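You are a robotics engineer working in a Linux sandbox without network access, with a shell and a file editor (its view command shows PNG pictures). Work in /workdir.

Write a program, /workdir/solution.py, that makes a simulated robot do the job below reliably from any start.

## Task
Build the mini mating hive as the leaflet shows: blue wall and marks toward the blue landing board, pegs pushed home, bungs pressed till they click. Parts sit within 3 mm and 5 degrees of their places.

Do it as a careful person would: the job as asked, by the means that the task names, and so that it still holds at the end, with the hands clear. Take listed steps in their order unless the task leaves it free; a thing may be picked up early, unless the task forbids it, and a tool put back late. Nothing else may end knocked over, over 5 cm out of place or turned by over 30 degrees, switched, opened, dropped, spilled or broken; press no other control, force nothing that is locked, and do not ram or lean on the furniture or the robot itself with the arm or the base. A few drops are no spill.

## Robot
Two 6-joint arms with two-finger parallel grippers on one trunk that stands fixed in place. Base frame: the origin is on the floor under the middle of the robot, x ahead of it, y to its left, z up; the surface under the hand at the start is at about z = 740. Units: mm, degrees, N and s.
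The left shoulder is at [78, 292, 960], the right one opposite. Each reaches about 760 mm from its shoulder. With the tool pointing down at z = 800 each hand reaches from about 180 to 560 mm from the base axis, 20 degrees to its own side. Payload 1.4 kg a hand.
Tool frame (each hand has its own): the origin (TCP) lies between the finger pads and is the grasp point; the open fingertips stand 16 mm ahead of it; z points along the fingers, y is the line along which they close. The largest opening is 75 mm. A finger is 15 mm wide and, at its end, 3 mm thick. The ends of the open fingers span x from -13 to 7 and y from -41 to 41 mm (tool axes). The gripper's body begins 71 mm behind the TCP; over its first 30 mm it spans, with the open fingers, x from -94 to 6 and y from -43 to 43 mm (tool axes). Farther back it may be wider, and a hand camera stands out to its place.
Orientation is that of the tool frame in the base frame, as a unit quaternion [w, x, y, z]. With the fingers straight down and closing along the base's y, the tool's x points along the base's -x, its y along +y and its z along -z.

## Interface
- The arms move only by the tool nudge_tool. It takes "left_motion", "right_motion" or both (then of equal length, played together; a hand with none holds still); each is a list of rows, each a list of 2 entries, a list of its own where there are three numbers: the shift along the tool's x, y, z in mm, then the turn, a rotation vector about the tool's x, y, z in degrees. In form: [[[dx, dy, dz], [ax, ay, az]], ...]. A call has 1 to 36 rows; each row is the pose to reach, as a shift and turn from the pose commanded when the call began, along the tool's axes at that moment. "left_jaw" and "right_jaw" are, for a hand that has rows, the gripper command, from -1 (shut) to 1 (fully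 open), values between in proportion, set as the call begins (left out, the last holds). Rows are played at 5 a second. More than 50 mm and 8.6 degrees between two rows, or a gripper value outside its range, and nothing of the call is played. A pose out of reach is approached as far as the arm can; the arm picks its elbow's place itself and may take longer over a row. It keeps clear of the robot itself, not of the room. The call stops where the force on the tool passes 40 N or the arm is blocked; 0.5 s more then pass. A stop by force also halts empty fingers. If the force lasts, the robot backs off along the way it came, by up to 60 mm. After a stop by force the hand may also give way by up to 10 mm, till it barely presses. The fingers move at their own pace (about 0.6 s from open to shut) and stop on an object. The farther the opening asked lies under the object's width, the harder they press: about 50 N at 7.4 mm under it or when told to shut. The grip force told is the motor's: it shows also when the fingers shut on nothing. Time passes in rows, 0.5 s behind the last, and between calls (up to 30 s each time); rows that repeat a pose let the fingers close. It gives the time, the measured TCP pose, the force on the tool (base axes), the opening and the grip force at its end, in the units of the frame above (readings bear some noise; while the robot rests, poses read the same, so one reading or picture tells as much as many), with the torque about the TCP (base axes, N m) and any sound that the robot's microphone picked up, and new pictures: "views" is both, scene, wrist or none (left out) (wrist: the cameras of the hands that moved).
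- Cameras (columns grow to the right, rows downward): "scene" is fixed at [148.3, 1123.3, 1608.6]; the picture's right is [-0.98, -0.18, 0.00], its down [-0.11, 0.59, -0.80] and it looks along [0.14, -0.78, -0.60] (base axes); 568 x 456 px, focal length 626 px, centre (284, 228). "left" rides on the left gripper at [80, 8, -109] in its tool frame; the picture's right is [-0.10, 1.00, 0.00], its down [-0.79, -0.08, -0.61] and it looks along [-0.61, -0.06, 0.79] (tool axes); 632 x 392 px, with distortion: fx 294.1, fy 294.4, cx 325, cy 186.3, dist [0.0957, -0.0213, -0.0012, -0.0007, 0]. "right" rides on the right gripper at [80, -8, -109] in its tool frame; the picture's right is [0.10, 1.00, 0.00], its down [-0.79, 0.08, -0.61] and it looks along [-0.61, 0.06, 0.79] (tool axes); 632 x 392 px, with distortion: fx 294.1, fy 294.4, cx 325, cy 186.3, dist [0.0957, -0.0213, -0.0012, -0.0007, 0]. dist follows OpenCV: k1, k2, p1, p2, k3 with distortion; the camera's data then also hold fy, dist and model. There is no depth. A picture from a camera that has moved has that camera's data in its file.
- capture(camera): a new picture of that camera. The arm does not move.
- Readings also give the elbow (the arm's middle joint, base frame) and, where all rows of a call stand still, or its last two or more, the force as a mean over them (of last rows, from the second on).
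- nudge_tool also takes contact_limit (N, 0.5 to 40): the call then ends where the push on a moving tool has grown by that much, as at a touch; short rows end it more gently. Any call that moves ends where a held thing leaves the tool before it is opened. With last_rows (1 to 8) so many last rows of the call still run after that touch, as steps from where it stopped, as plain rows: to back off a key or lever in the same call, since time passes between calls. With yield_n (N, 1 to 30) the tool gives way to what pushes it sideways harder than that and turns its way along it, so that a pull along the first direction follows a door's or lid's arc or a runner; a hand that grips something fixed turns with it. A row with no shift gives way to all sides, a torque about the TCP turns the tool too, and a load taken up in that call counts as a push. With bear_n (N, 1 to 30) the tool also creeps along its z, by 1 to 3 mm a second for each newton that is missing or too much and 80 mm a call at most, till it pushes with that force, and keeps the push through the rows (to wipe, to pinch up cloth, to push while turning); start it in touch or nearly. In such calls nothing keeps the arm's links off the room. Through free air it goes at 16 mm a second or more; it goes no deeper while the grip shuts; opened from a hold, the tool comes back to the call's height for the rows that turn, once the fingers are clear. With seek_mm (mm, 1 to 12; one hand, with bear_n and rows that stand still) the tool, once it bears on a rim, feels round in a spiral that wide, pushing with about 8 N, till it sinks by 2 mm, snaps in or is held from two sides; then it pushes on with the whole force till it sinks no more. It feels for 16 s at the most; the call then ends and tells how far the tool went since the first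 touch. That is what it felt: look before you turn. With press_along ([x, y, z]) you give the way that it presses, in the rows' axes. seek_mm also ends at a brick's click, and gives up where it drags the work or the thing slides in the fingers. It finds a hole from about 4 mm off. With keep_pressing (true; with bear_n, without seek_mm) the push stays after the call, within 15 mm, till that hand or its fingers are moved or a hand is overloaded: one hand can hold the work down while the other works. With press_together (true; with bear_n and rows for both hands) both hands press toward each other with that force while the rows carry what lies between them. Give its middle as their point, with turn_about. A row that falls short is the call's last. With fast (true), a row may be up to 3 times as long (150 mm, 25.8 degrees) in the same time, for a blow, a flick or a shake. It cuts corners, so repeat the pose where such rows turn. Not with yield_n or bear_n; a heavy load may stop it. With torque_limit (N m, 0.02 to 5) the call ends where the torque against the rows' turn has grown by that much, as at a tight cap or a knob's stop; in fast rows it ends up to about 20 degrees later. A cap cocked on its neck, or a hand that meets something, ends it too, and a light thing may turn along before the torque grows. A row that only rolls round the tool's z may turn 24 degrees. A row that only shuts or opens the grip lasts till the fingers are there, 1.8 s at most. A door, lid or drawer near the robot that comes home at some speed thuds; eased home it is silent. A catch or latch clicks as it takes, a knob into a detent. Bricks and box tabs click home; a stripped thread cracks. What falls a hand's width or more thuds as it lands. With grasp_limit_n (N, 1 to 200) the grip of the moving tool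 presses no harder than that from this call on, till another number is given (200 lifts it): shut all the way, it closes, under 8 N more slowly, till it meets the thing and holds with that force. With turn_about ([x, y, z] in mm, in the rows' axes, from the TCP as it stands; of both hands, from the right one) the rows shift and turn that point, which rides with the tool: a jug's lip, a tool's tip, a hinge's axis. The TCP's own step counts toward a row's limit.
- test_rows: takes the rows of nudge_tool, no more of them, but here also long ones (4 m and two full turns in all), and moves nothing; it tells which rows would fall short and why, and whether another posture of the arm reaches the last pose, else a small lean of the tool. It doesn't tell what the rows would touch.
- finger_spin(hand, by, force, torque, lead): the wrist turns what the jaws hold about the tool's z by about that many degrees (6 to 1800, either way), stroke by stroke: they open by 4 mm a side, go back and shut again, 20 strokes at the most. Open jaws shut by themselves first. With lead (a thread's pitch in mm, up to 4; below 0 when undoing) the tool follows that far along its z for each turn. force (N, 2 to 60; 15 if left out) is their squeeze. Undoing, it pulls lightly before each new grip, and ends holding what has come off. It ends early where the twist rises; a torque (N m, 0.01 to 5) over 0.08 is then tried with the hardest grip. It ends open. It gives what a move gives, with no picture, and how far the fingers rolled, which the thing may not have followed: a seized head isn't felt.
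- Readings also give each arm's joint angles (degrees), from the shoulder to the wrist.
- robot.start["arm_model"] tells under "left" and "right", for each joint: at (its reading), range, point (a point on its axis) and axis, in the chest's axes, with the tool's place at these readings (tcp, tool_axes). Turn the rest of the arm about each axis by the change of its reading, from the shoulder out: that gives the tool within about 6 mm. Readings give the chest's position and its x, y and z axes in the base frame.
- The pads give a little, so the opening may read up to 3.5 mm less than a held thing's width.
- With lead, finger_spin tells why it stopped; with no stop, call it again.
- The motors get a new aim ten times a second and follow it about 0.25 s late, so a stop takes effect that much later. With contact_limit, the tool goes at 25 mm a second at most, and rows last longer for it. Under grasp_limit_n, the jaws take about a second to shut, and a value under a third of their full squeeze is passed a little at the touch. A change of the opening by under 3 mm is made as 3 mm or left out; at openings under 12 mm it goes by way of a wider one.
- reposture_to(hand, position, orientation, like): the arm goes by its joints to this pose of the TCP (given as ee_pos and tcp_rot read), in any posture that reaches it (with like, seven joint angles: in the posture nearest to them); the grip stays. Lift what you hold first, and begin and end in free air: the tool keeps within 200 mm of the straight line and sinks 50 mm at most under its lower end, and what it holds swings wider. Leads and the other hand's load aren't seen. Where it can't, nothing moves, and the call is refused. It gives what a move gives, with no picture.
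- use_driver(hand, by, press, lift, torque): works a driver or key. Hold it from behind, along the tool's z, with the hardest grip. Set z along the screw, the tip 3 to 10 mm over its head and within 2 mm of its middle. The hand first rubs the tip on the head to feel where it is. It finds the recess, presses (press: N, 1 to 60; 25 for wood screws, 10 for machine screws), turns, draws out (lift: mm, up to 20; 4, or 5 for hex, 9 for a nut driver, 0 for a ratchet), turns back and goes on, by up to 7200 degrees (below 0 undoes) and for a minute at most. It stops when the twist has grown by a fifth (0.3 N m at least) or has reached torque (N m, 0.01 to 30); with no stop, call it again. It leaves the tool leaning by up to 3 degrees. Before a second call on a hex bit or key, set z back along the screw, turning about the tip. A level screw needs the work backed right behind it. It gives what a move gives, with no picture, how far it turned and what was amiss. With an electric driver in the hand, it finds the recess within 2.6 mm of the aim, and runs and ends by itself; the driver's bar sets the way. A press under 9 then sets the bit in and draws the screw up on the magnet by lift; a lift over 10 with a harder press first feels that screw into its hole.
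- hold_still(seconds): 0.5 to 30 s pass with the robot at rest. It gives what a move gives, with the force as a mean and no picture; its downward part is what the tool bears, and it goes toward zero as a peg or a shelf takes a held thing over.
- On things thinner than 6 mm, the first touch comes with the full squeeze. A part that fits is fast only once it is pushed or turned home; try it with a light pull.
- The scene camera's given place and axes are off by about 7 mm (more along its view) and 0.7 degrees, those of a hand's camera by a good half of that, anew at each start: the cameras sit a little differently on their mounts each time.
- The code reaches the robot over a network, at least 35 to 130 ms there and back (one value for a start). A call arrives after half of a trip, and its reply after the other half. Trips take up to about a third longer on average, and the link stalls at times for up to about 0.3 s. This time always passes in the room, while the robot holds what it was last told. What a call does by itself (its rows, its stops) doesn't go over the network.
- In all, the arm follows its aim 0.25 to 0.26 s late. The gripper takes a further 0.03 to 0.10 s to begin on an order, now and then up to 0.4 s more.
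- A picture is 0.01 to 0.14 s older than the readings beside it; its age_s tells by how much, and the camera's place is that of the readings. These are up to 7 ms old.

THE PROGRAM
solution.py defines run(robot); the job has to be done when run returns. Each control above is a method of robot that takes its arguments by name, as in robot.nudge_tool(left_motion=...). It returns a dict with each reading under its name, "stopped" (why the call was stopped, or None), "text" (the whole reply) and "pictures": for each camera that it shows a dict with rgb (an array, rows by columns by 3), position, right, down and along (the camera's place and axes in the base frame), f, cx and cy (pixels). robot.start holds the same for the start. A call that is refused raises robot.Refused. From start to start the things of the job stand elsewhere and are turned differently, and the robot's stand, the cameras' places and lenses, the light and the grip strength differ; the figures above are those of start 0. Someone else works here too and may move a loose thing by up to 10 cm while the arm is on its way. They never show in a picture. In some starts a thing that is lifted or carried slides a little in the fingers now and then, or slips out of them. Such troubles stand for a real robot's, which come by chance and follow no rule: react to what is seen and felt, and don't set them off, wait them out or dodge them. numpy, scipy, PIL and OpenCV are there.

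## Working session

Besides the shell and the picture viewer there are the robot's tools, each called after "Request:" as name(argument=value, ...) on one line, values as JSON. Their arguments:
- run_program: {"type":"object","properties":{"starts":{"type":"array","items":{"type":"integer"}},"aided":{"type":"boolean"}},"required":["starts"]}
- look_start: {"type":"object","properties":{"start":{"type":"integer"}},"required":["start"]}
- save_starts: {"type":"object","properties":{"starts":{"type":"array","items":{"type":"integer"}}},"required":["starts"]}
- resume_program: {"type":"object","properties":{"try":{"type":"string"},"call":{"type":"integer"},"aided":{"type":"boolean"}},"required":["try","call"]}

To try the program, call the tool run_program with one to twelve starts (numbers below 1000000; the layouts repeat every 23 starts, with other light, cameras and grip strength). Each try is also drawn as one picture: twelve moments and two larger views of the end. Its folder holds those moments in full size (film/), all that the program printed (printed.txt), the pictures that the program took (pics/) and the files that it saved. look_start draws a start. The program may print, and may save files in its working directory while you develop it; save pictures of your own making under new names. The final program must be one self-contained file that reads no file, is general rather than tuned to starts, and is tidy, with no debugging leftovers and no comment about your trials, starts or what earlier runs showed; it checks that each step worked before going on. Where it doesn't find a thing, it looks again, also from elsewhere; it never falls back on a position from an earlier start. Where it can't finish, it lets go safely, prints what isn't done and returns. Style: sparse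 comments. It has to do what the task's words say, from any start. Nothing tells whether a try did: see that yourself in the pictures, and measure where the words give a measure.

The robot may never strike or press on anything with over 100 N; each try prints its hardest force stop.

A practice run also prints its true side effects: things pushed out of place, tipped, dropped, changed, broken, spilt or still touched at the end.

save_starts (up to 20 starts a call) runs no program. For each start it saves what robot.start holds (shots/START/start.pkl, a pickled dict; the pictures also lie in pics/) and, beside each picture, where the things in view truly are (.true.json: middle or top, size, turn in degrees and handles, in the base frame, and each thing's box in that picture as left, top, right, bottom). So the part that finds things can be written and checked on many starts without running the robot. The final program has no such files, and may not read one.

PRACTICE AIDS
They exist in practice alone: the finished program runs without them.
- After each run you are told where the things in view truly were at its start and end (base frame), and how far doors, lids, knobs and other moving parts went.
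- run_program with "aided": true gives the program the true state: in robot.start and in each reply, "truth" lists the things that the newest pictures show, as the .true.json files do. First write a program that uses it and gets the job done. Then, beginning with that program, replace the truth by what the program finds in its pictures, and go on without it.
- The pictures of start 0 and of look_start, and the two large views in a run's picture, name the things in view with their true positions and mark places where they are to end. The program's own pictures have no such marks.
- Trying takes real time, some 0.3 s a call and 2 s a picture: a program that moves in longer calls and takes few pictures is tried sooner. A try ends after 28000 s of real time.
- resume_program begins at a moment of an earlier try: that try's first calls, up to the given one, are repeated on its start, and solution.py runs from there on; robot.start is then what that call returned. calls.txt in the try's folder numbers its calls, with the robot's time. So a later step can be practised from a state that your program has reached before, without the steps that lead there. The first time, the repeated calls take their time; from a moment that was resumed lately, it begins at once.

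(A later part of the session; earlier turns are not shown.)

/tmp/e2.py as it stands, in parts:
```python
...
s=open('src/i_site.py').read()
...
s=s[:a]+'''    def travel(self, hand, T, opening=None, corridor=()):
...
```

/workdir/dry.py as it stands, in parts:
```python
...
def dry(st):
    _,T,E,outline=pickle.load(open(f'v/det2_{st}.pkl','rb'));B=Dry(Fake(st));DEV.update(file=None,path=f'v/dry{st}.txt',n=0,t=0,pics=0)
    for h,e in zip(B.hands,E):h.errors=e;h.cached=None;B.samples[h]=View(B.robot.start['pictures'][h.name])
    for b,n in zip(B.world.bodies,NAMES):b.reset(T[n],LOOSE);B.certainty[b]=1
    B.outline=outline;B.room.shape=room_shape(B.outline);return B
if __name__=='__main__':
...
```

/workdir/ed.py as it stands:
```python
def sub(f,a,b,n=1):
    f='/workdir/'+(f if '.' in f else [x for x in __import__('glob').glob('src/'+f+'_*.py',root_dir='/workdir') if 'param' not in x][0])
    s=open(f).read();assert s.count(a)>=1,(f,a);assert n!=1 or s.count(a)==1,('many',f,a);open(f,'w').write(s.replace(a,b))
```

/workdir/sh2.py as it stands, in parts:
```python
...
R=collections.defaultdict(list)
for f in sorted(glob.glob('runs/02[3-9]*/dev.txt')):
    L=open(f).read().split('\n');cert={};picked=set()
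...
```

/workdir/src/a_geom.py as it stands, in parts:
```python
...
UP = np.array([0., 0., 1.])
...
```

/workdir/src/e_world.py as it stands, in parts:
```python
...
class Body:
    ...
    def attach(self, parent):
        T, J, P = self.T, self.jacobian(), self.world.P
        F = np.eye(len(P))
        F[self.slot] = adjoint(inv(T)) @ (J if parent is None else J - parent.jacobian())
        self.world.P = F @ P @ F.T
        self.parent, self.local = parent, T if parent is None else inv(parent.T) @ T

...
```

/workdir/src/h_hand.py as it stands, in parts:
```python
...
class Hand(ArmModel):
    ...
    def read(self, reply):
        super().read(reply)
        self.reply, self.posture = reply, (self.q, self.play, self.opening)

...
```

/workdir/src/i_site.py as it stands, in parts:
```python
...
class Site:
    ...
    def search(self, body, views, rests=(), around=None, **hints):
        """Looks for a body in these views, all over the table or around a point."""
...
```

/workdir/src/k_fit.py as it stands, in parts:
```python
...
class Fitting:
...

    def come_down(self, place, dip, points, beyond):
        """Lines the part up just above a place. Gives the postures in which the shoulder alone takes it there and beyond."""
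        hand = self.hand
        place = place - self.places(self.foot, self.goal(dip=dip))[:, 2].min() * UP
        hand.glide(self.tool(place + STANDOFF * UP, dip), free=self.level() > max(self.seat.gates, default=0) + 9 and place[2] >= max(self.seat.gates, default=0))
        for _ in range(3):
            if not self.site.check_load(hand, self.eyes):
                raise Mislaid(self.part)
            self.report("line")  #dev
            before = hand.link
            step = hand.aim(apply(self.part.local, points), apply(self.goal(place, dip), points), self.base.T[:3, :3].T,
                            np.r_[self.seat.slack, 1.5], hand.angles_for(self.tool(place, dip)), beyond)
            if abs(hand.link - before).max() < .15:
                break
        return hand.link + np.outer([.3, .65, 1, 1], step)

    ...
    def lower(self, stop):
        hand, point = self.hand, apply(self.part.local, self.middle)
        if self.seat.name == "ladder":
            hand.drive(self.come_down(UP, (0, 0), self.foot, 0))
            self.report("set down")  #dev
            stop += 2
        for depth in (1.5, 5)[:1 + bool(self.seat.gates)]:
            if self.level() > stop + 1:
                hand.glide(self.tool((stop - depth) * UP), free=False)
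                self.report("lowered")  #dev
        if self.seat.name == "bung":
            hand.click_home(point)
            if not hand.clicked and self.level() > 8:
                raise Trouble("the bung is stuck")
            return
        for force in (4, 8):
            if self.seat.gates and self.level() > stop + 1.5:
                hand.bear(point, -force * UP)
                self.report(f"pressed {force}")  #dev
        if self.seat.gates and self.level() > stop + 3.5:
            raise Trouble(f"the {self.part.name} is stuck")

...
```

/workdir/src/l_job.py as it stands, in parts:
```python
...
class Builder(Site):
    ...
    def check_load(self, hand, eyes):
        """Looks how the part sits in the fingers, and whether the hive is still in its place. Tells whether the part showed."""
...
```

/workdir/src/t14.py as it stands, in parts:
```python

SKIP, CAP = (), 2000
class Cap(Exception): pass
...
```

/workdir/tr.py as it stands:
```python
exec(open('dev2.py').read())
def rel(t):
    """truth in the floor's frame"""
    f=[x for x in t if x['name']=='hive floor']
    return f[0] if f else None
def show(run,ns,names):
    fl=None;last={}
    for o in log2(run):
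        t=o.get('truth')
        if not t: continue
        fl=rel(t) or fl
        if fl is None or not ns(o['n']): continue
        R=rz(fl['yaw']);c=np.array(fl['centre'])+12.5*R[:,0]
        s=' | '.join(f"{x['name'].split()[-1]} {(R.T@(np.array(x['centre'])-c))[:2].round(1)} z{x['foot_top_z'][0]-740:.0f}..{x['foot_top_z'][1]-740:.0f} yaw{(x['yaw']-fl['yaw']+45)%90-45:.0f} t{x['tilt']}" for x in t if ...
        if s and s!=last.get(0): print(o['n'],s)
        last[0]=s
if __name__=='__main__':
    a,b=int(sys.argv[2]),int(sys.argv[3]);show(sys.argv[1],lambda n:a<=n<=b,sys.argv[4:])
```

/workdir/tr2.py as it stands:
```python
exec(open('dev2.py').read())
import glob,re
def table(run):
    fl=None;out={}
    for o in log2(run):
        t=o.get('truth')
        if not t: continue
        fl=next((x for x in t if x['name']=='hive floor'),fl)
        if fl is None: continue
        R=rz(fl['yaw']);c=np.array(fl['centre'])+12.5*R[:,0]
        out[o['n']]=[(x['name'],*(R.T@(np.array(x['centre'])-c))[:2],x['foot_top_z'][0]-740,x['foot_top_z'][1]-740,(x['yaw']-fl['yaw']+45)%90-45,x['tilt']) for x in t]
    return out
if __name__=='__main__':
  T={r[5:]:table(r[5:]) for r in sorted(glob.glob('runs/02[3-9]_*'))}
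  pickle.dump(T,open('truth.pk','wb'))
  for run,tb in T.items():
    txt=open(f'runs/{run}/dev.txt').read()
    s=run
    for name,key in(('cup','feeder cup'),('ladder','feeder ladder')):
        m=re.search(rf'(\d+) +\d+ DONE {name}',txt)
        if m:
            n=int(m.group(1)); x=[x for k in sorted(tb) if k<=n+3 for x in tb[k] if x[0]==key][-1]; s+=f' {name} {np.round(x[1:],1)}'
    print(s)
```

```bash
cd /workdir; python3 - <<'E'
from ed import sub
sub('dry.py','''    B.outline=outline;''','''    for b in B.parts:
        if 'wall' in b.name or b.name=='partition':b.attach(B.wall_rack)
        if b.name=='frame':b.attach(B.frame_rack)
    B.outline=outline;''')
E
(python3 dry.py 1 2 4 5 7 8 11 > /tmp/d1.txt 2>&1 & python3 dry.py 12 15 16 17 19 21 > /tmp/d2.txt 2>&1; wait); cat /tmp/d1.txt /tmp/d2.txt | sed 's/pics.*scr:/ /; s/yel:.*//' | cut -c1-330; grep "pick long\|pick green\|pick part" v/dry15.txt v/dry7.txt v/dry4.txt v/dry12.txt| cut -c1-140
```

```text
1 cpu42 t1112  L1 lon:L1 lon:L2 blu:L1 gre:L1 par:L1 cup:R8>pass lad:R3 fra:R9>pass fra:R10>pass fra:R4 fra:R2 
2 cpu46 t1107  L1 lon:L8/14,0 lon:L8/-14,0 blu:L1 gre:L9>pass par:L1 cup:R3 lad:R2 fra:L3 fra:R5 fra:R3 fra:R2 
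4 cpu34 t1013  L1 lon:L9/8,0 lon:L7/-8,0 blu:L1 gre:L9>pass par:L1 cup:R2 lad:R2 fra:R3 fra:R2x3 
5 cpu38 t1055  L1 lon:L10>pass lon:L2 blu:L1 gre:L9>pass par:L1 cup:R7/8,0 lad:R2 fra:R3 fra:R2x2 fra:R1 
7 cpu40 t1009  L1 lon:L14/14,0 lon:L10/-20,0 blu:L1 gre:L10>pass par:L9>pass cup:R11 lad:R2 fra:R3 fra:R2x2 fra:R11/8,0 
8 cpu44 t1044  L1 lon:L16/-8,0>pass lon:L9/14,0 blu:L1 gre:L2 par:L2 cup:R9>pass lad:R2 fra:R6 fra:R4 fra:R3 fra:R2 
11 cpu32 t1011  R1 lon:L10/14,0 lon:L8/-14,0 blu:L1 gre:L9>pass par:L1 cup:R3 lad:R2 fra:R3 fra:R2x2 fra:R10/8,0 
12 cpu47 t1096  L1 lon:L16/-8,0>pass lon:L9/-14,0 blu:L1 gre:L9>pass par:L2 cup:R3 lad:R12/32,0 fra:R9>pass fra:R6 fra:R14/8,0 fra:R15/14,0 
15 cpu51 t1132  L1 lon:L20/-20,0>pass lon:L11/-26,0 blu:L1 gre:L11/-8,0 par:L12/14,0 cup:R11>lay cup:L3 lad:R3 fra:R9>pass fra:R11 fra:R15/8,0 fra:R17/14,0>pass 
16 cpu48 t1103  L1 lon:L9/14,0 lon:L8/-14,0 blu:L1 gre:L9>pass T(ree way for the left arm)>pass par:L1 cup:R3 lad:R9/14,0 fra:R9>pass fra:R5 fra:R3 fra:R5 
17 cpu50 t1148  L1 lon:R11>pass lon:R12>pass blu:L1 gre:L9>pass par:L2 cup:R10/20,0 lad:R2 fra:R3 fra:R2x2 fra:R10/8,0 
19 cpu39 t1107  L2 lon:L1 lon:L2 blu:L1 gre:L10>pass par:L1 cup:R10/20,0 lad:R3 fra:L2 fra:L1 fra:L2x2 
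21 cpu43 t1085  L1 lon:L1x2 blu:L1 gre:L9>pass par:L1 cup:R8>pass lad:R2 fra:L2 fra:L3x2 fra:L14/-8,0 
v/dry15.txt:  25    63  pick long wall left pass 20.0 lean -20,0 w 5.0 [-34.   0. 109.   0. 180.   0.]
v/dry15.txt:  50   134  pick long wall left seat 11.1 lean -26,0 w 5.0 [ -0.   0. 109.   0. 180.   0.]
v/dry15.txt:  89   231  pick green wall left seat 11.3 lean -8,0 w 5.0 [-24.   0.  92.   0. 150.   0.]
v/dry15.txt: 108   283  pick partition left seat 11.9 lean 14,0 w 5.0 [  36.   -0.   91. -178.    0.   23.]
v/dry7.txt:  25    65  pick long wall left seat 14.3 lean 14,0 w 5.0 [-70.   0. 114. 178.   0.  23.]
v/dry7.txt:  41   104  pick long wall left seat 10.5 lean -20,0 w 5.0 [-51.   0. 109.   0. 180.   0.]
v/dry7.txt:  78   200  pick green wall left pass 10.5 lean 0,0 w 5.0 [ 32.   0.  99. 180.   0.   0.]
v/dry7.txt: 104   268  pick partition left pass 9.2 lean 0,0 w 5.0 [-75.   0.  46.   0. 165.  -0.]
v/dry4.txt:  27    72  pick long wall left seat 9.1 lean 8,0 w 5.0 [-51.   0. 101. 180.   0.   0.]
v/dry4.txt:  46   123  pick long wall left seat 7.2 lean -8,0 w 5.0 [ -0.   0. 101.   0. 180.   0.]
v/dry4.txt:  85   223  pick green wall left pass 9.0 lean 0,0 w 5.0 [  31.    0.   99.   -0. -135.   -0.]
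v/dry4.txt: 108   285  pick partition left seat 1.3 lean 0,0 w 5.0 [  9.   0.  92. 174.   0. -47.]
v/dry12.txt:  35    94  pick long wall left pass 16.5 lean -8,0 w 5.0 [-51.   0. 101.   0. 180.   0.]
v/dry12.txt:  61   164  pick long wall left seat 8.7 lean -14,0 w 5.0 [ -0.   0. 101.   0. 180.   0.]
v/dry12.txt:  96   254  pick green wall left pass 8.9 lean 0,0 w 5.0 [  46.    0.  103.   -0. -150.   -0.]
v/dry12.txt: 121   327  pick partition left seat 1.6 lean 0,0 w 5.0 [ -6.   0.  91. 174.   0. -47.]
```

```bash
cd /workdir; grep -B6 -A3 "TROUBLE" v/dry16.txt | cut -c1-150; cp -r src src_bak12
```

```text
 100   263  deviation [0. 0.] [ 0. -0.  0.  0.  0.  0.] 0.0
 100   263  pick green wall left pass 8.8 lean 0,0 w 5.0 [  69.    0.   92.   -0. -150.   -0.]
 103   273    at grasp [-1.1 -0.5  0.2 -0.1 -0.1  0. ] 22.0
 104   274    width 5.0 5.0 0.1
 105   277    in hand [ 15.1  -0.  114.    0.  150.1   0. ]
 105   277  move green wall left pass 6.6
 106   282  TROUBLE NoWay('no free way for the left arm')
 108   286   slipped by [0. 0.]
 108   286  move green wall left pass 6.6
 112   304    at grasp [-0.3 -0.6  0.2  0.1  0.   0. ] 27.0
```

```bash
cd /workdir; python3 - <<'E'
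from ed import sub
sub('k','def come_down(self, place, dip, points, beyond):','def come_down(self, place, dip, points, beyond, in_sight=True):')
sub('k','            if not self.site.check_load(hand, self.eyes):','            if in_sight and not self.site.check_load(hand, self.eyes):')
sub('k','self.come_down(UP, (0, 0), self.foot, 0))','self.come_down(UP, (0, 0), self.foot, 0, in_sight=False))')
sub('src/t14.py','(), 2000','(), 2100')
sub('src/t14.py','] > 5:','] > 7:')
import re,glob
for f in sorted(glob.glob('runs/02[3-9]*/dev.txt')):
    L=open(f).read().split('\n')
    for i,l in enumerate(L):
        m=re.search(r' search (.+?) ([\d.]+) True',l)
        if m and float(m.group(2))<.46:
            prev=[x for x in L[max(i-8,0):i] if ' see ' in x or 'find' in x or 'in hand' in x]
            if any('in hand' in x for x in prev[-2:]):
                k=m.group(1)[:3];s=[x for x in prev if ' see ' in x][-1]
                print(f[5:-8],l.split()[0],m.group(1),m.group(2),[x for x in s.split() if x.startswith(k)],'->',next((' '.join(x.split()[2:7]) for x in L[i:] if 'ENTER' in x or 'TROUBLE' in x or 'DONE' in x),''))
E
```

```text
Traceback (most recent call last):
  File "<stdin>", line 6, in <module>
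  File "/workdir/ed.py", line 3, in sub
    s=open(f).read();assert s.count(a)>=1,(f,a);assert n!=1 or s.count(a)==1,('many',f,a);open(f,'w').write(s.replace(a,b))
                                                       ^^^^^^^^^^^^^^^^^^^^^
AssertionError: ('many', '/workdir/src/t14.py', '] > 5:')
```

```bash
cd /workdir && cat mk.sh && cat src/t14.py && cat src/m_main.py && wc -l src/*.py
```

```text
#!/bin/bash
cd /workdir; cat src/a_geom.py src/b_shape.py src/c_parts.py src/d_view.py src/e_world.py src/f_find.py src/g_space.py src/h_hand.py $(ls src/[i-m]_*.py 2>/dev/null) src/z_log.py src/$1.py > solution.py; python3 -m py_compile solution.py

SKIP, CAP = (), 2100
class Cap(Exception): pass
def dev_build(B, failed):
    if len(B.unfilled) == len(SEATS):
        try: B.clear_site()
        except Trouble as e: say("FAIL clear", e); B.stand_clear()
        checkpoint(B)
    while B.unfilled:
        seat = B.unfilled[0]
        if seat.name in SKIP:
            B.unfilled.pop(0); continue
        try:
            B.fill(seat); say("DONE", seat.name); checkpoint(B)
        except Trouble as e:
            say("FAIL", seat.name, e); failed.append(seat.name)
            if "wall" in seat.name or len(failed) > 2: return
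            B.stand_clear()
            if any(h.load for h in B.hands): return
            B.unfilled.pop(0)
    B.stand_clear()
def run(robot):
    B = Builder(Logged(robot)); failed = []
    recover, count = B.recover, collections.Counter()
    def limited(trouble):
        count[len(B.unfilled)] += 1
        if count[len(B.unfilled)] > 5:
            say(" TROUBLE", repr(trouble)); count[len(B.unfilled)] = 0; raise GiveUp
        recover(trouble)
    class GiveUp(Exception): pass
    persist = B.persist
    def persist2(*a):
        try: persist(*a)
        except GiveUp: raise Trouble("gave up")
    B.recover, B.persist = limited, persist2
    try:
        if robot.start["t"] > 5: resume(B)
        else: B.survey(); checkpoint(B)
        dev_build(B, failed)
    except Exception as e:
        say(traceback.format_exc()); print(repr(e))
    print("seated", len(B.seated), "failed", failed, "cpu", round(time.process_time()))


def run(robot):
    builder = Builder(robot)
    try:
        builder.survey()
        builder.clear_site()
        while builder.unfilled:
            builder.fill(builder.unfilled[0])
    except (Trouble, robot.Refused) as reason:
        print(f"Stopped: {reason}. Not fitted: {', '.join(seat.name for seat in builder.unfilled)}.")
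    else:
        print("The hive is built.")
    finally:
        builder.stand_clear()
   172 src/a_geom.py
   138 src/b_shape.py
   107 src/c_param.py
   143 src/c_parts.py
   162 src/d_view.py
   248 src/e_world.py
    37 src/exp.py
   304 src/f_find.py
   233 src/g_space.py
   209 src/h_hand.py
   250 src/i_site.py
   236 src/j_route.py
   212 src/k_fit.py
    38 src/kin.py
   360 src/l_job.py
    15 src/m_main.py
    29 src/t1.py
    51 src/t10.py
    29 src/t11.py
    47 src/t12.py
    32 src/t13.py
    42 src/t14.py
    32 src/t2.py
    25 src/t3.py
    46 src/t4.py
    19 src/t5.py
    25 src/t6.py
    18 src/t7.py
    27 src/t8.py
    17 src/t9.py
   101 src/vis0.py
    84 src/z_log.py
  3488 total
```

```bash
cd /workdir && python3 - <<'E'
from ed import sub
s=open('src/t14.py').read()
s=s.replace("unfilled)] > 5","unfilled)] > 7")
open('src/t14.py','w').write(s)
E
./mk.sh t14 && cat src/l_job.py
```

```text
# ---------------------------------------------------------------- the job

class Builder(Site):
    def __init__(self, robot):
        super().__init__(robot)
        self.unfilled, self.seated, self.tried = list(SEATS), {}, collections.defaultdict(list)
        self.attempts = self.least_purchase = 0

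    def holder(self, part):
        return next((hand for hand in self.hands if hand.load is part), None)

    def confirm(self, part, eyes, doubt=DOUBTFUL):
        share = self.look(eyes, *[base for base in self.bases if base is part.parent], part, doubt=doubt)[part]
        if share < part.least:
            raise Mislaid(part)
        return share

    def roomy_opening(self, hand, T, width):
        """How wide the fingers can open round something, at a pose and on the way from it."""
        other, Ts = self.other(hand), np.array([T @ backed(distance) for distance in (0, 15, 30, HOVER)] * 2)
        obstacles = joined([self.obstacles(), other.boxes(other.q)])
        for play in (22, 17, 13):
            if clearance(hand_boxes(Ts, np.repeat([width + play, width + 1.7 * play], 4)), obstacles).min() > .3:
                return min(width + play, 75)
        return width + FINGER_PLAY

    def reach(self, hand, aim, opening, part, eyes):
        """Brings the fingers to a part; aim gives the tool's pose as the part is now thought to lie."""
        def miss(distance):
            return untwist(inv(aim() @ backed(distance)) @ hand.T)

        self.travel(hand, aim() @ backed(HOVER), opening, hand.angles_for(np.array([aim(), pose(60 * UP) @ aim()])))
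        (self.floor if part.parent is self.floor else part).shake(1)
        self.confirm(part, eyes)
        self.tried[part].append(inv(part.T) @ aim())
        for attempt in range(3):
            hand.glide(aim() @ backed(31), free=not attempt)
            part.shake(.3 + attempt)
            self.confirm(part, eyes)
            for _ in range(2):
                if norm(miss(31)[:2]) > 2.2:
                    hand.glide(aim() @ backed(31))
            for _ in range(3):
                hand.glide(aim())
                off = miss(0)
                say("   at grasp", off.round(1), opening)  #dev
                if norm(off[:3]) < 1.7 and norm(off[3:]) < 1.5 or off[2] < -5:
                    break
            if norm(off[:3]) < 3.5:
                return
        hand.glide(aim() @ backed(HOVER), free=False)
        raise Mislaid(part)

    def grasp(self, hand, part, grasp):
        """Closes a hand on a part that lies somewhere or is held by the other hand. Tells whether it has the expected width."""
        def aim():
            return part.T @ grasp.pose @ skewing(grasp.skew)

        giver = self.holder(part)
        light = part in self.small_parts and not giver and np.ptp(apply(part.T, part.shape.vertices)[:, 2]) < 60
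        self.reach(hand, aim, self.roomy_opening(hand, aim(), skewed_width(grasp.width, grasp.skew)), part, [hand, giver] if giver else [hand])
        hand.set_jaw(0, grasp_limit_n=7 if any(grasp.skew) and not light else 200)
        say("   width", hand.opening, grasp.width, hand.reply[hand.name + "_gripper_force"])  #dev
        expected = -4.5 < hand.opening - grasp.width < 3.5 + norm(grasp.skew) / 3
        if hand.empty or not (expected or light):
            self.release(hand, max(grasp.width, hand.opening))
            raise Mislaid(part)
        if giver:
            giver.carry(None)
        hand.carry(part, grasp.width if expected else hand.opening + 1)
        self.attempts, self.least_purchase = 0, min(purchase(part.shape, grasp.pose) / 2.5, 9) * expected
        in_tool = untwist(inv(aim()) @ hand.T) * [1, 0, 1, 0, 1, 0]
        part.reset(hand.T @ inv(grasp.pose @ twist(in_tool)), [.8, .3, .8, .8, 1.2, .6], hand, hand.T)
        if giver:
            self.release(giver, giver.width)
        return expected

    def release(self, hand, width):
        with contextlib.suppress(Trouble):
            hand.relax()
        hand.set_jaw(self.roomy_opening(hand, hand.T, width), grasp_limit_n=200)
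        hand.glide(hand.T @ backed(HOVER))

    def lift(self, hand, swing=np.zeros(3)):
        """Takes a held part up till it is clear. Where the arm is too short for that, it tips the part about its foot."""
        part, axis = hand.load, unit(np.cross(UP, (hand.origin - hand.T)[:3, 3]))
        corners = apply(part.T, part.shape.vertices)
        foot = np.r_[corners[:, :2].mean(0), corners[:, 2].min()]
        for angle in (0, 1.5, 3, 5, 8, 12):
            motion = pose(foot + swing, rot(angle * axis)) @ pose(-foot)
            T = pose(way_out(part.shape, motion @ part.T, UP, self.obstacles(part))) @ motion @ hand.T
            if hand.angles_for(T)[2] > Q_MIN[2] + 2:
                if angle: say("   tipped", angle)  #dev
                return hand.glide(T, free=False)

    def pick(self, hand, part, grasp):
        """A part that swings square in the fingers is lifted so that its foot rises straight out of its rack."""
        rack, heights = part.parent, apply(part.T, part.shape.vertices)[:, 2]
        expected = self.grasp(hand, part, grasp)
        before, after = (apply(hand.T @ inv(grasp.pose @ skewing(skew)), part.shape.vertices) for skew in (grasp.skew, SQUARE))
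        drift = (before - after)[heights < heights.min() + 3, :2].mean(0) * bool(rack or part in self.small_parts)
        self.lift(hand, np.r_[drift, before[:, 2].min() - after[:, 2].min()])
        if any(grasp.skew):
            hand.set_jaw(0, grasp_limit_n=200)
            say("   width", hand.opening)  #dev
        if rack:
            rack.shake(1.5)
        part.loosen(SLIP * 2 + np.r_[0, 0, 0, abs(grasp.skew[0]) / 8, norm(grasp.skew) / 6, abs(grasp.skew[1]) / 8], hand.T)
        if not expected:
            self.review_load(hand)
        self.check_load(hand, [hand])
        if clearance(placed(part.T[None], part.shape.blocks), self.obstacles(part))[0] < 6:
            self.lift(hand)

    def check_load(self, hand, eyes):
        """Looks how the part sits in the fingers, and whether the hive is still in its place. Tells whether the part showed."""
        part = hand.load
        part.shake(.5)
        shares = self.look(eyes, self.floor, part)
        say("   in hand", untwist(part.local).round(1))  #dev
        if hand.empty:
            raise Mislaid(part)
        if shares[self.floor] < self.floor.least - .1:
            raise Mislaid(self.floor)
        shown = not shares[part] < part.least or self.review_load(hand) or shares[part] > .2
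        if purchase(part.shape, inv(part.local)) < self.least_purchase:
            self.attempts, self.least_purchase = 2, 0
            raise Trouble(f"the {part.name} is slipping")
        return shown

    def review_load(self, hand):
        """Looks from the side for a part that has shifted in the fingers."""
        part, last = hand.load, hand.load.T
        views = self.photograph(hand) + self.look_round(part, 0, 0)
        slips = [hand.T @ pose([0, 0, z], ry(a)) @ part.local for a in range(-40, 41, 8) for z in (0, 7)]
        before = self.world.snapshot()
        found = self.search(part, views, [pose(last[2, 3] * UP, last[:3, :3])], apply(last, part.shape.centre), likely=slips)
        found = found and clearance(placed(part.T[None], part.shape.blocks), hand_boxes(hand.T, hand.opening))[0] < 3
        if found:
            part.attach(hand)
            part.least = FAINT if max(difference(part.shape, last, part.T)) < 3 else LIKELY
            say("  slipped by", np.round(difference(part.shape, last, part.T), 1))  #dev
        else:
            self.world.restore(before)
            part.shake(3)
        self.certainty[part] = 1
        return found

    def post_watcher(self, hand, part, poses):
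        """Takes the other hand to where it sees the part at the first of these poses and is clear of all of them."""
        other, tools = self.other(hand), poses @ inv(part.local)
        q = hand.angles_for(np.concatenate([tools, tools @ backed(HOVER)]))
        boxes = hand.boxes(np.vstack([q[np.isfinite(q).all(1)], hand.q]))
        hive = [self.floor] + [body for body in self.seated if body.name in SIDES + ENDS + ("lid",)]
        scenery = [(part.shape, poses[0])] + [(body.shape, body.T) for body in hive] + [(hand.shape, tools[0])] + self.scenery(part, *hive)
        _, T = self.lookout([other], scenery, [(tools[0] @ hand.mount())[:3, 3]], [(boxes[0].reshape(-1, 4, 4), boxes[1].reshape(-1, 3))], backdrop=len(hive))
        if T is None:
            self.park(other)
            return [hand]
        self.travel(other, T)
        return [other, hand]

    def seat_frame(self, seat):
        return self.floor.T @ pose(self.host_offset(seat)) @ seat.pose

    def best_hand(self, part, seat, poses, width):
        """The hand, and which of these tool poses at a seat it takes most easily."""
        costs = np.array([hold_costs(hand, self.seat_frame(seat)[None], poses, np.full(len(poses), width), lifting(0), self.obstacles(part))[0] + 3 * poses[:, 2, 2]
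                          for hand in self.hands])
        if not np.isfinite(costs.min()):
            raise Trouble(f"the {part.name} cannot be reached")
        return self.hands[costs.min(1).argmin()], poses[costs.min(0).argmin()]

    def pinch_home(self, peg, seat):
        """Pushes a peg home by squeezing its head toward the tongue that it goes through."""
        width = 5 - apply(inv(self.seat_frame(seat)) @ peg.T, peg.shape.vertices)[:, 0].min()
        poses = np.array([pose([5 - width / 2, 0, 7.3 + 6 * abs(np.sin(tilt * RAD))], rz(turn) @ ry(tilt) @ DOWN) @ backed(16)
                          for turn in (90, -90) for tilt in range(-45, 46, 15)])
        hand, chosen = self.best_hand(peg, seat, poses, width)
        self.reach(hand, lambda: self.seat_frame(seat) @ chosen, width + 13, peg, [hand])
        hand.set_jaw(0, grasp_limit_n=200)
        hand.set_jaw(0)
        span = hand.opening
        say("   pinched", round(width, 1), span)  #dev
        peg.reset(self.seat_frame(seat) @ pose([min(20 - span, 0), 0, 0]), [1, 1, 1, 1, 1, 1.5], self.floor)
        self.release(hand, span)
        self.confirm(peg, [hand])
        if not 17.5 < span < 21.3:
            raise Trouble("the peg is not home")

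    def press_home(self, bung, seat):
        """Presses on a bung with shut fingers."""
        top = apply(inv(self.seat_frame(seat)) @ bung.T, bung.shape.vertices)[:, 2].max()
        poses = np.array([pose((top + 1) * UP, rz(turn) @ ry(tilt) @ DOWN) @ backed(16) for turn in range(0, 360, 30) for tilt in (-15, 0, 15)])
        hand, chosen = self.best_hand(bung, seat, poses, 0)
        self.reach(hand, lambda: self.seat_frame(seat) @ chosen, 0, bung, [hand])
        hand.click_home([0, 0, 16])
        hand.relax()
        hand.glide(hand.T @ backed(HOVER))
        bung.shake(2)
        self.confirm(bung, [hand])

    def host_offset(self, seat):
        """How far the parts that a seat fits into stand off their own places, at its mouth."""
        mouth = seat.pose[:3, 3] + max(seat.gates, default=0) * seat.way
        shifts = [apply(part.local @ inv(home), mouth) - mouth for part, home in self.seated.items() if part.name in seat.hosts]
        return np.mean(shifts, 0) * [1, 1, 0] if shifts else np.zeros(3)

    def is_at(self, part, seat, allowance=0.):
        """Whether a part is at its seat; with an allowance, whether it has got that close on its way in."""
        off = difference(part.shape, seat.pose, inv(self.floor.T) @ part.T, seat.way, allowance)
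        if off[0] < 30: say(" deviation", np.round(off, 1), untwist(inv(self.floor.T @ seat.pose) @ part.T).round(1), allowance)  #dev
        return np.less(off, (4.5, 14) if allowance else (2.5, 4)).all()

    def secure(self, part, seat):
        """Tells whether a part is home. A peg or a bung that is part way in is pushed home first."""
        if part.name == "peg" and self.is_at(part, seat, 21):
            self.pinch_home(part, seat)
            return True
        if part.name == "bung":
            if not self.clicked() and self.is_at(part, seat, 9):
                self.press_home(part, seat)
                if not self.clicked():
                    raise Trouble("the bung does not click")
            return self.clicked() and self.is_at(part, seat, 3)
        return self.is_at(part, seat)

    def clicked(self):
        return any(hand.clicked for hand in self.hands)

    def advance(self, part, seat, aside=False):
        """Takes a part one stage toward its seat, or out of the way. One that would not go in is looked at, then grasped anew."""
        hand = self.holder(part)
        if hand and self.attempts == 1:
            self.review_load(hand)
        planner = Planner(self, part, seat, self.unfilled)
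        if not hand:
            move = planner.first_move(aside)
            if not move.kind:
                self.certainty[part] = 0
                raise Trouble(f"the {part.name} cannot be grasped")
            hand = move.details
            say(" pick", part.name, hand.name, move.kind, round(move.cost, 1), "lean", "%d,%d" % move.grasp.skew, "w", move.grasp.width, untwist(move.grasp.pose).round())  #dev
            self.pick(hand, part, move.grasp)
        move = planner.next_move(hand, aside or self.attempts == 2)
        say(" move", part.name, hand.name, move.kind, round(move.cost, 1))  #dev
        self.attempts = (self.attempts + 1) % 3
        if move.kind == "seat":
            drop, turn = move.details
            Fitting(self, hand, self.floor, seat._replace(pose=seat.pose @ turn)).run(drop)
        elif move.kind == "lay":
            Fitting(self, hand, self.room, Seat("table", move.details)).run()
        elif move.kind == "pass":
            self.travel(hand, move.details[0])
            self.grasp(self.other(hand), part, move.details[1])
        else:
            raise Trouble(f"there is no place for the {part.name}")

    def fallen(self, part):
        """The pose straight below at which a part meets something."""
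        falls = np.array([pose(-height * UP) @ part.T for height in range(0, 400, 3)])
        return falls[np.argmax(clearance(placed(falls, part.shape.blocks), self.obstacles(part)) < 0)]

    def recover(self, trouble):
        """Lifts what is still held clear, and looks for what has gone astray."""
        say(" TROUBLE", repr(trouble))  #dev
        lost = [trouble.part] if isinstance(trouble, Mislaid) else []
        for hand, part in [(hand, hand.load) for hand in self.hands if hand.load]:
            hand.set_jaw(0, grasp_limit_n=200)
            if hand.empty:
                hand.carry(None)
                part.reset(self.fallen(part), LOOSE)
                self.certainty[part], lost = 0, [body for body in lost if body is not part]
                say(" DROPPED", part.name)  #dev
            else:
                self.lift(hand)
        for body in lost:
            if self.holder(body):
                self.review_load(self.holder(body))
            else:
                self.certainty[body] = 0

    def refresh(self, body):
        if self.certainty[body] < (.78 if body in self.small_parts else .68) and not self.holder(body):
            self.certainty[body] = 0
            self.find(body)
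            if self.certainty[body] < .6:
                self.find(body)
            self.certainty[body] = 1

    def persist(self, part, done, stage):
        """Repeats a stage with a part until it is done, getting over what goes wrong on the way."""
        trouble = reason = None
        for _ in range(16):
            try:
                if trouble:
                    self.recover(trouble)
                trouble = None
                self.refresh(self.floor)
                self.refresh(part)
                if not self.holder(part) and done():
                    return
                stage()
            except Trouble as new:
                trouble = reason = new
        raise Trouble(f"{reason or 'it does not stay in its place'}")

    def lies_on_something(self, part):
        """Whether a part touches the floor or a part that is needed before it."""
        order = [seat.name for seat in SEATS]
        others = [placed(body.T, body.shape.blocks) for body in self.named(*order[:order.index(part.name)]) + [self.floor] if body.known]
        return clearance(placed(part.T[None], part.shape.blocks), joined(others))[0] < 4

    def gets_hemmed_in(self, part, seat):
        planner = Planner(self, part, seat, self.unfilled)
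        now, later = (min(planner.pick_costs(hand, part.T, obstacles)[0].min() for hand in self.hands) for obstacles in (planner.obstacles, planner.at_seat))
        beside = clearance(placed(part.T[None], part.shape.blocks), placed(self.floor.T, self.floor.shape.blocks), 99)[0] < 90
        return later > min(now + 3, 8 if beside else np.inf)

    def clear_site(self):
        """Moves small parts that lie on the hive's floor or on other parts, or that the walls would put out of reach."""
        for part in self.small_parts[::-1]:
            seat, lay = next(s for s in SEATS if s.name == part.name), part.T
            if self.lies_on_something(part) or self.gets_hemmed_in(part, seat) and Planner(self, part, seat, self.unfilled).first_move(True).kind:
                say("aside", part.name)  #dev
                try:
                    self.persist(part, lambda: gap(lay, part.T)[0] > 25 and not self.lies_on_something(part), lambda: self.advance(part, seat, True))
                except Trouble:
                    if self.holder(part):
                        raise

    def fill(self, seat):
        """Of like parts it takes the nearest one."""
        part = min((part for part in self.named(seat.name) if part not in self.seated), key=lambda part: norm(part.T[:2, 3]))
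        self.tried.clear()
        for hand in self.hands:
            hand.clicked = False
        self.persist(part, lambda: self.secure(part, seat), lambda: self.advance(part, seat))
        part.attach(self.floor)
        self.seated[part] = nearest_turn(part.shape, seat.pose, part.local)
        self.unfilled.pop(0)

    def stand_clear(self):
        """Lays down what is still held and takes the hands away."""
        for hand in self.hands:
            part = hand.load
            if part:
                with contextlib.suppress(Trouble):
                    seat = next(s for s in self.unfilled if s.name == part.name)
                    self.persist(part, lambda: True, lambda: self.advance(part, seat, True))
        for hand in [hand for hand in self.hands if hand.load]:
            with contextlib.suppress(Trouble):
                hand.glide(self.fallen(hand.load) @ inv(hand.load.local), free=False)
            with contextlib.suppress(Trouble):
                hand.carry(None)
                self.release(hand, hand.width)
        for hand in self.hands * 2:
            with contextlib.suppress(Trouble):
                self.park(hand)
```

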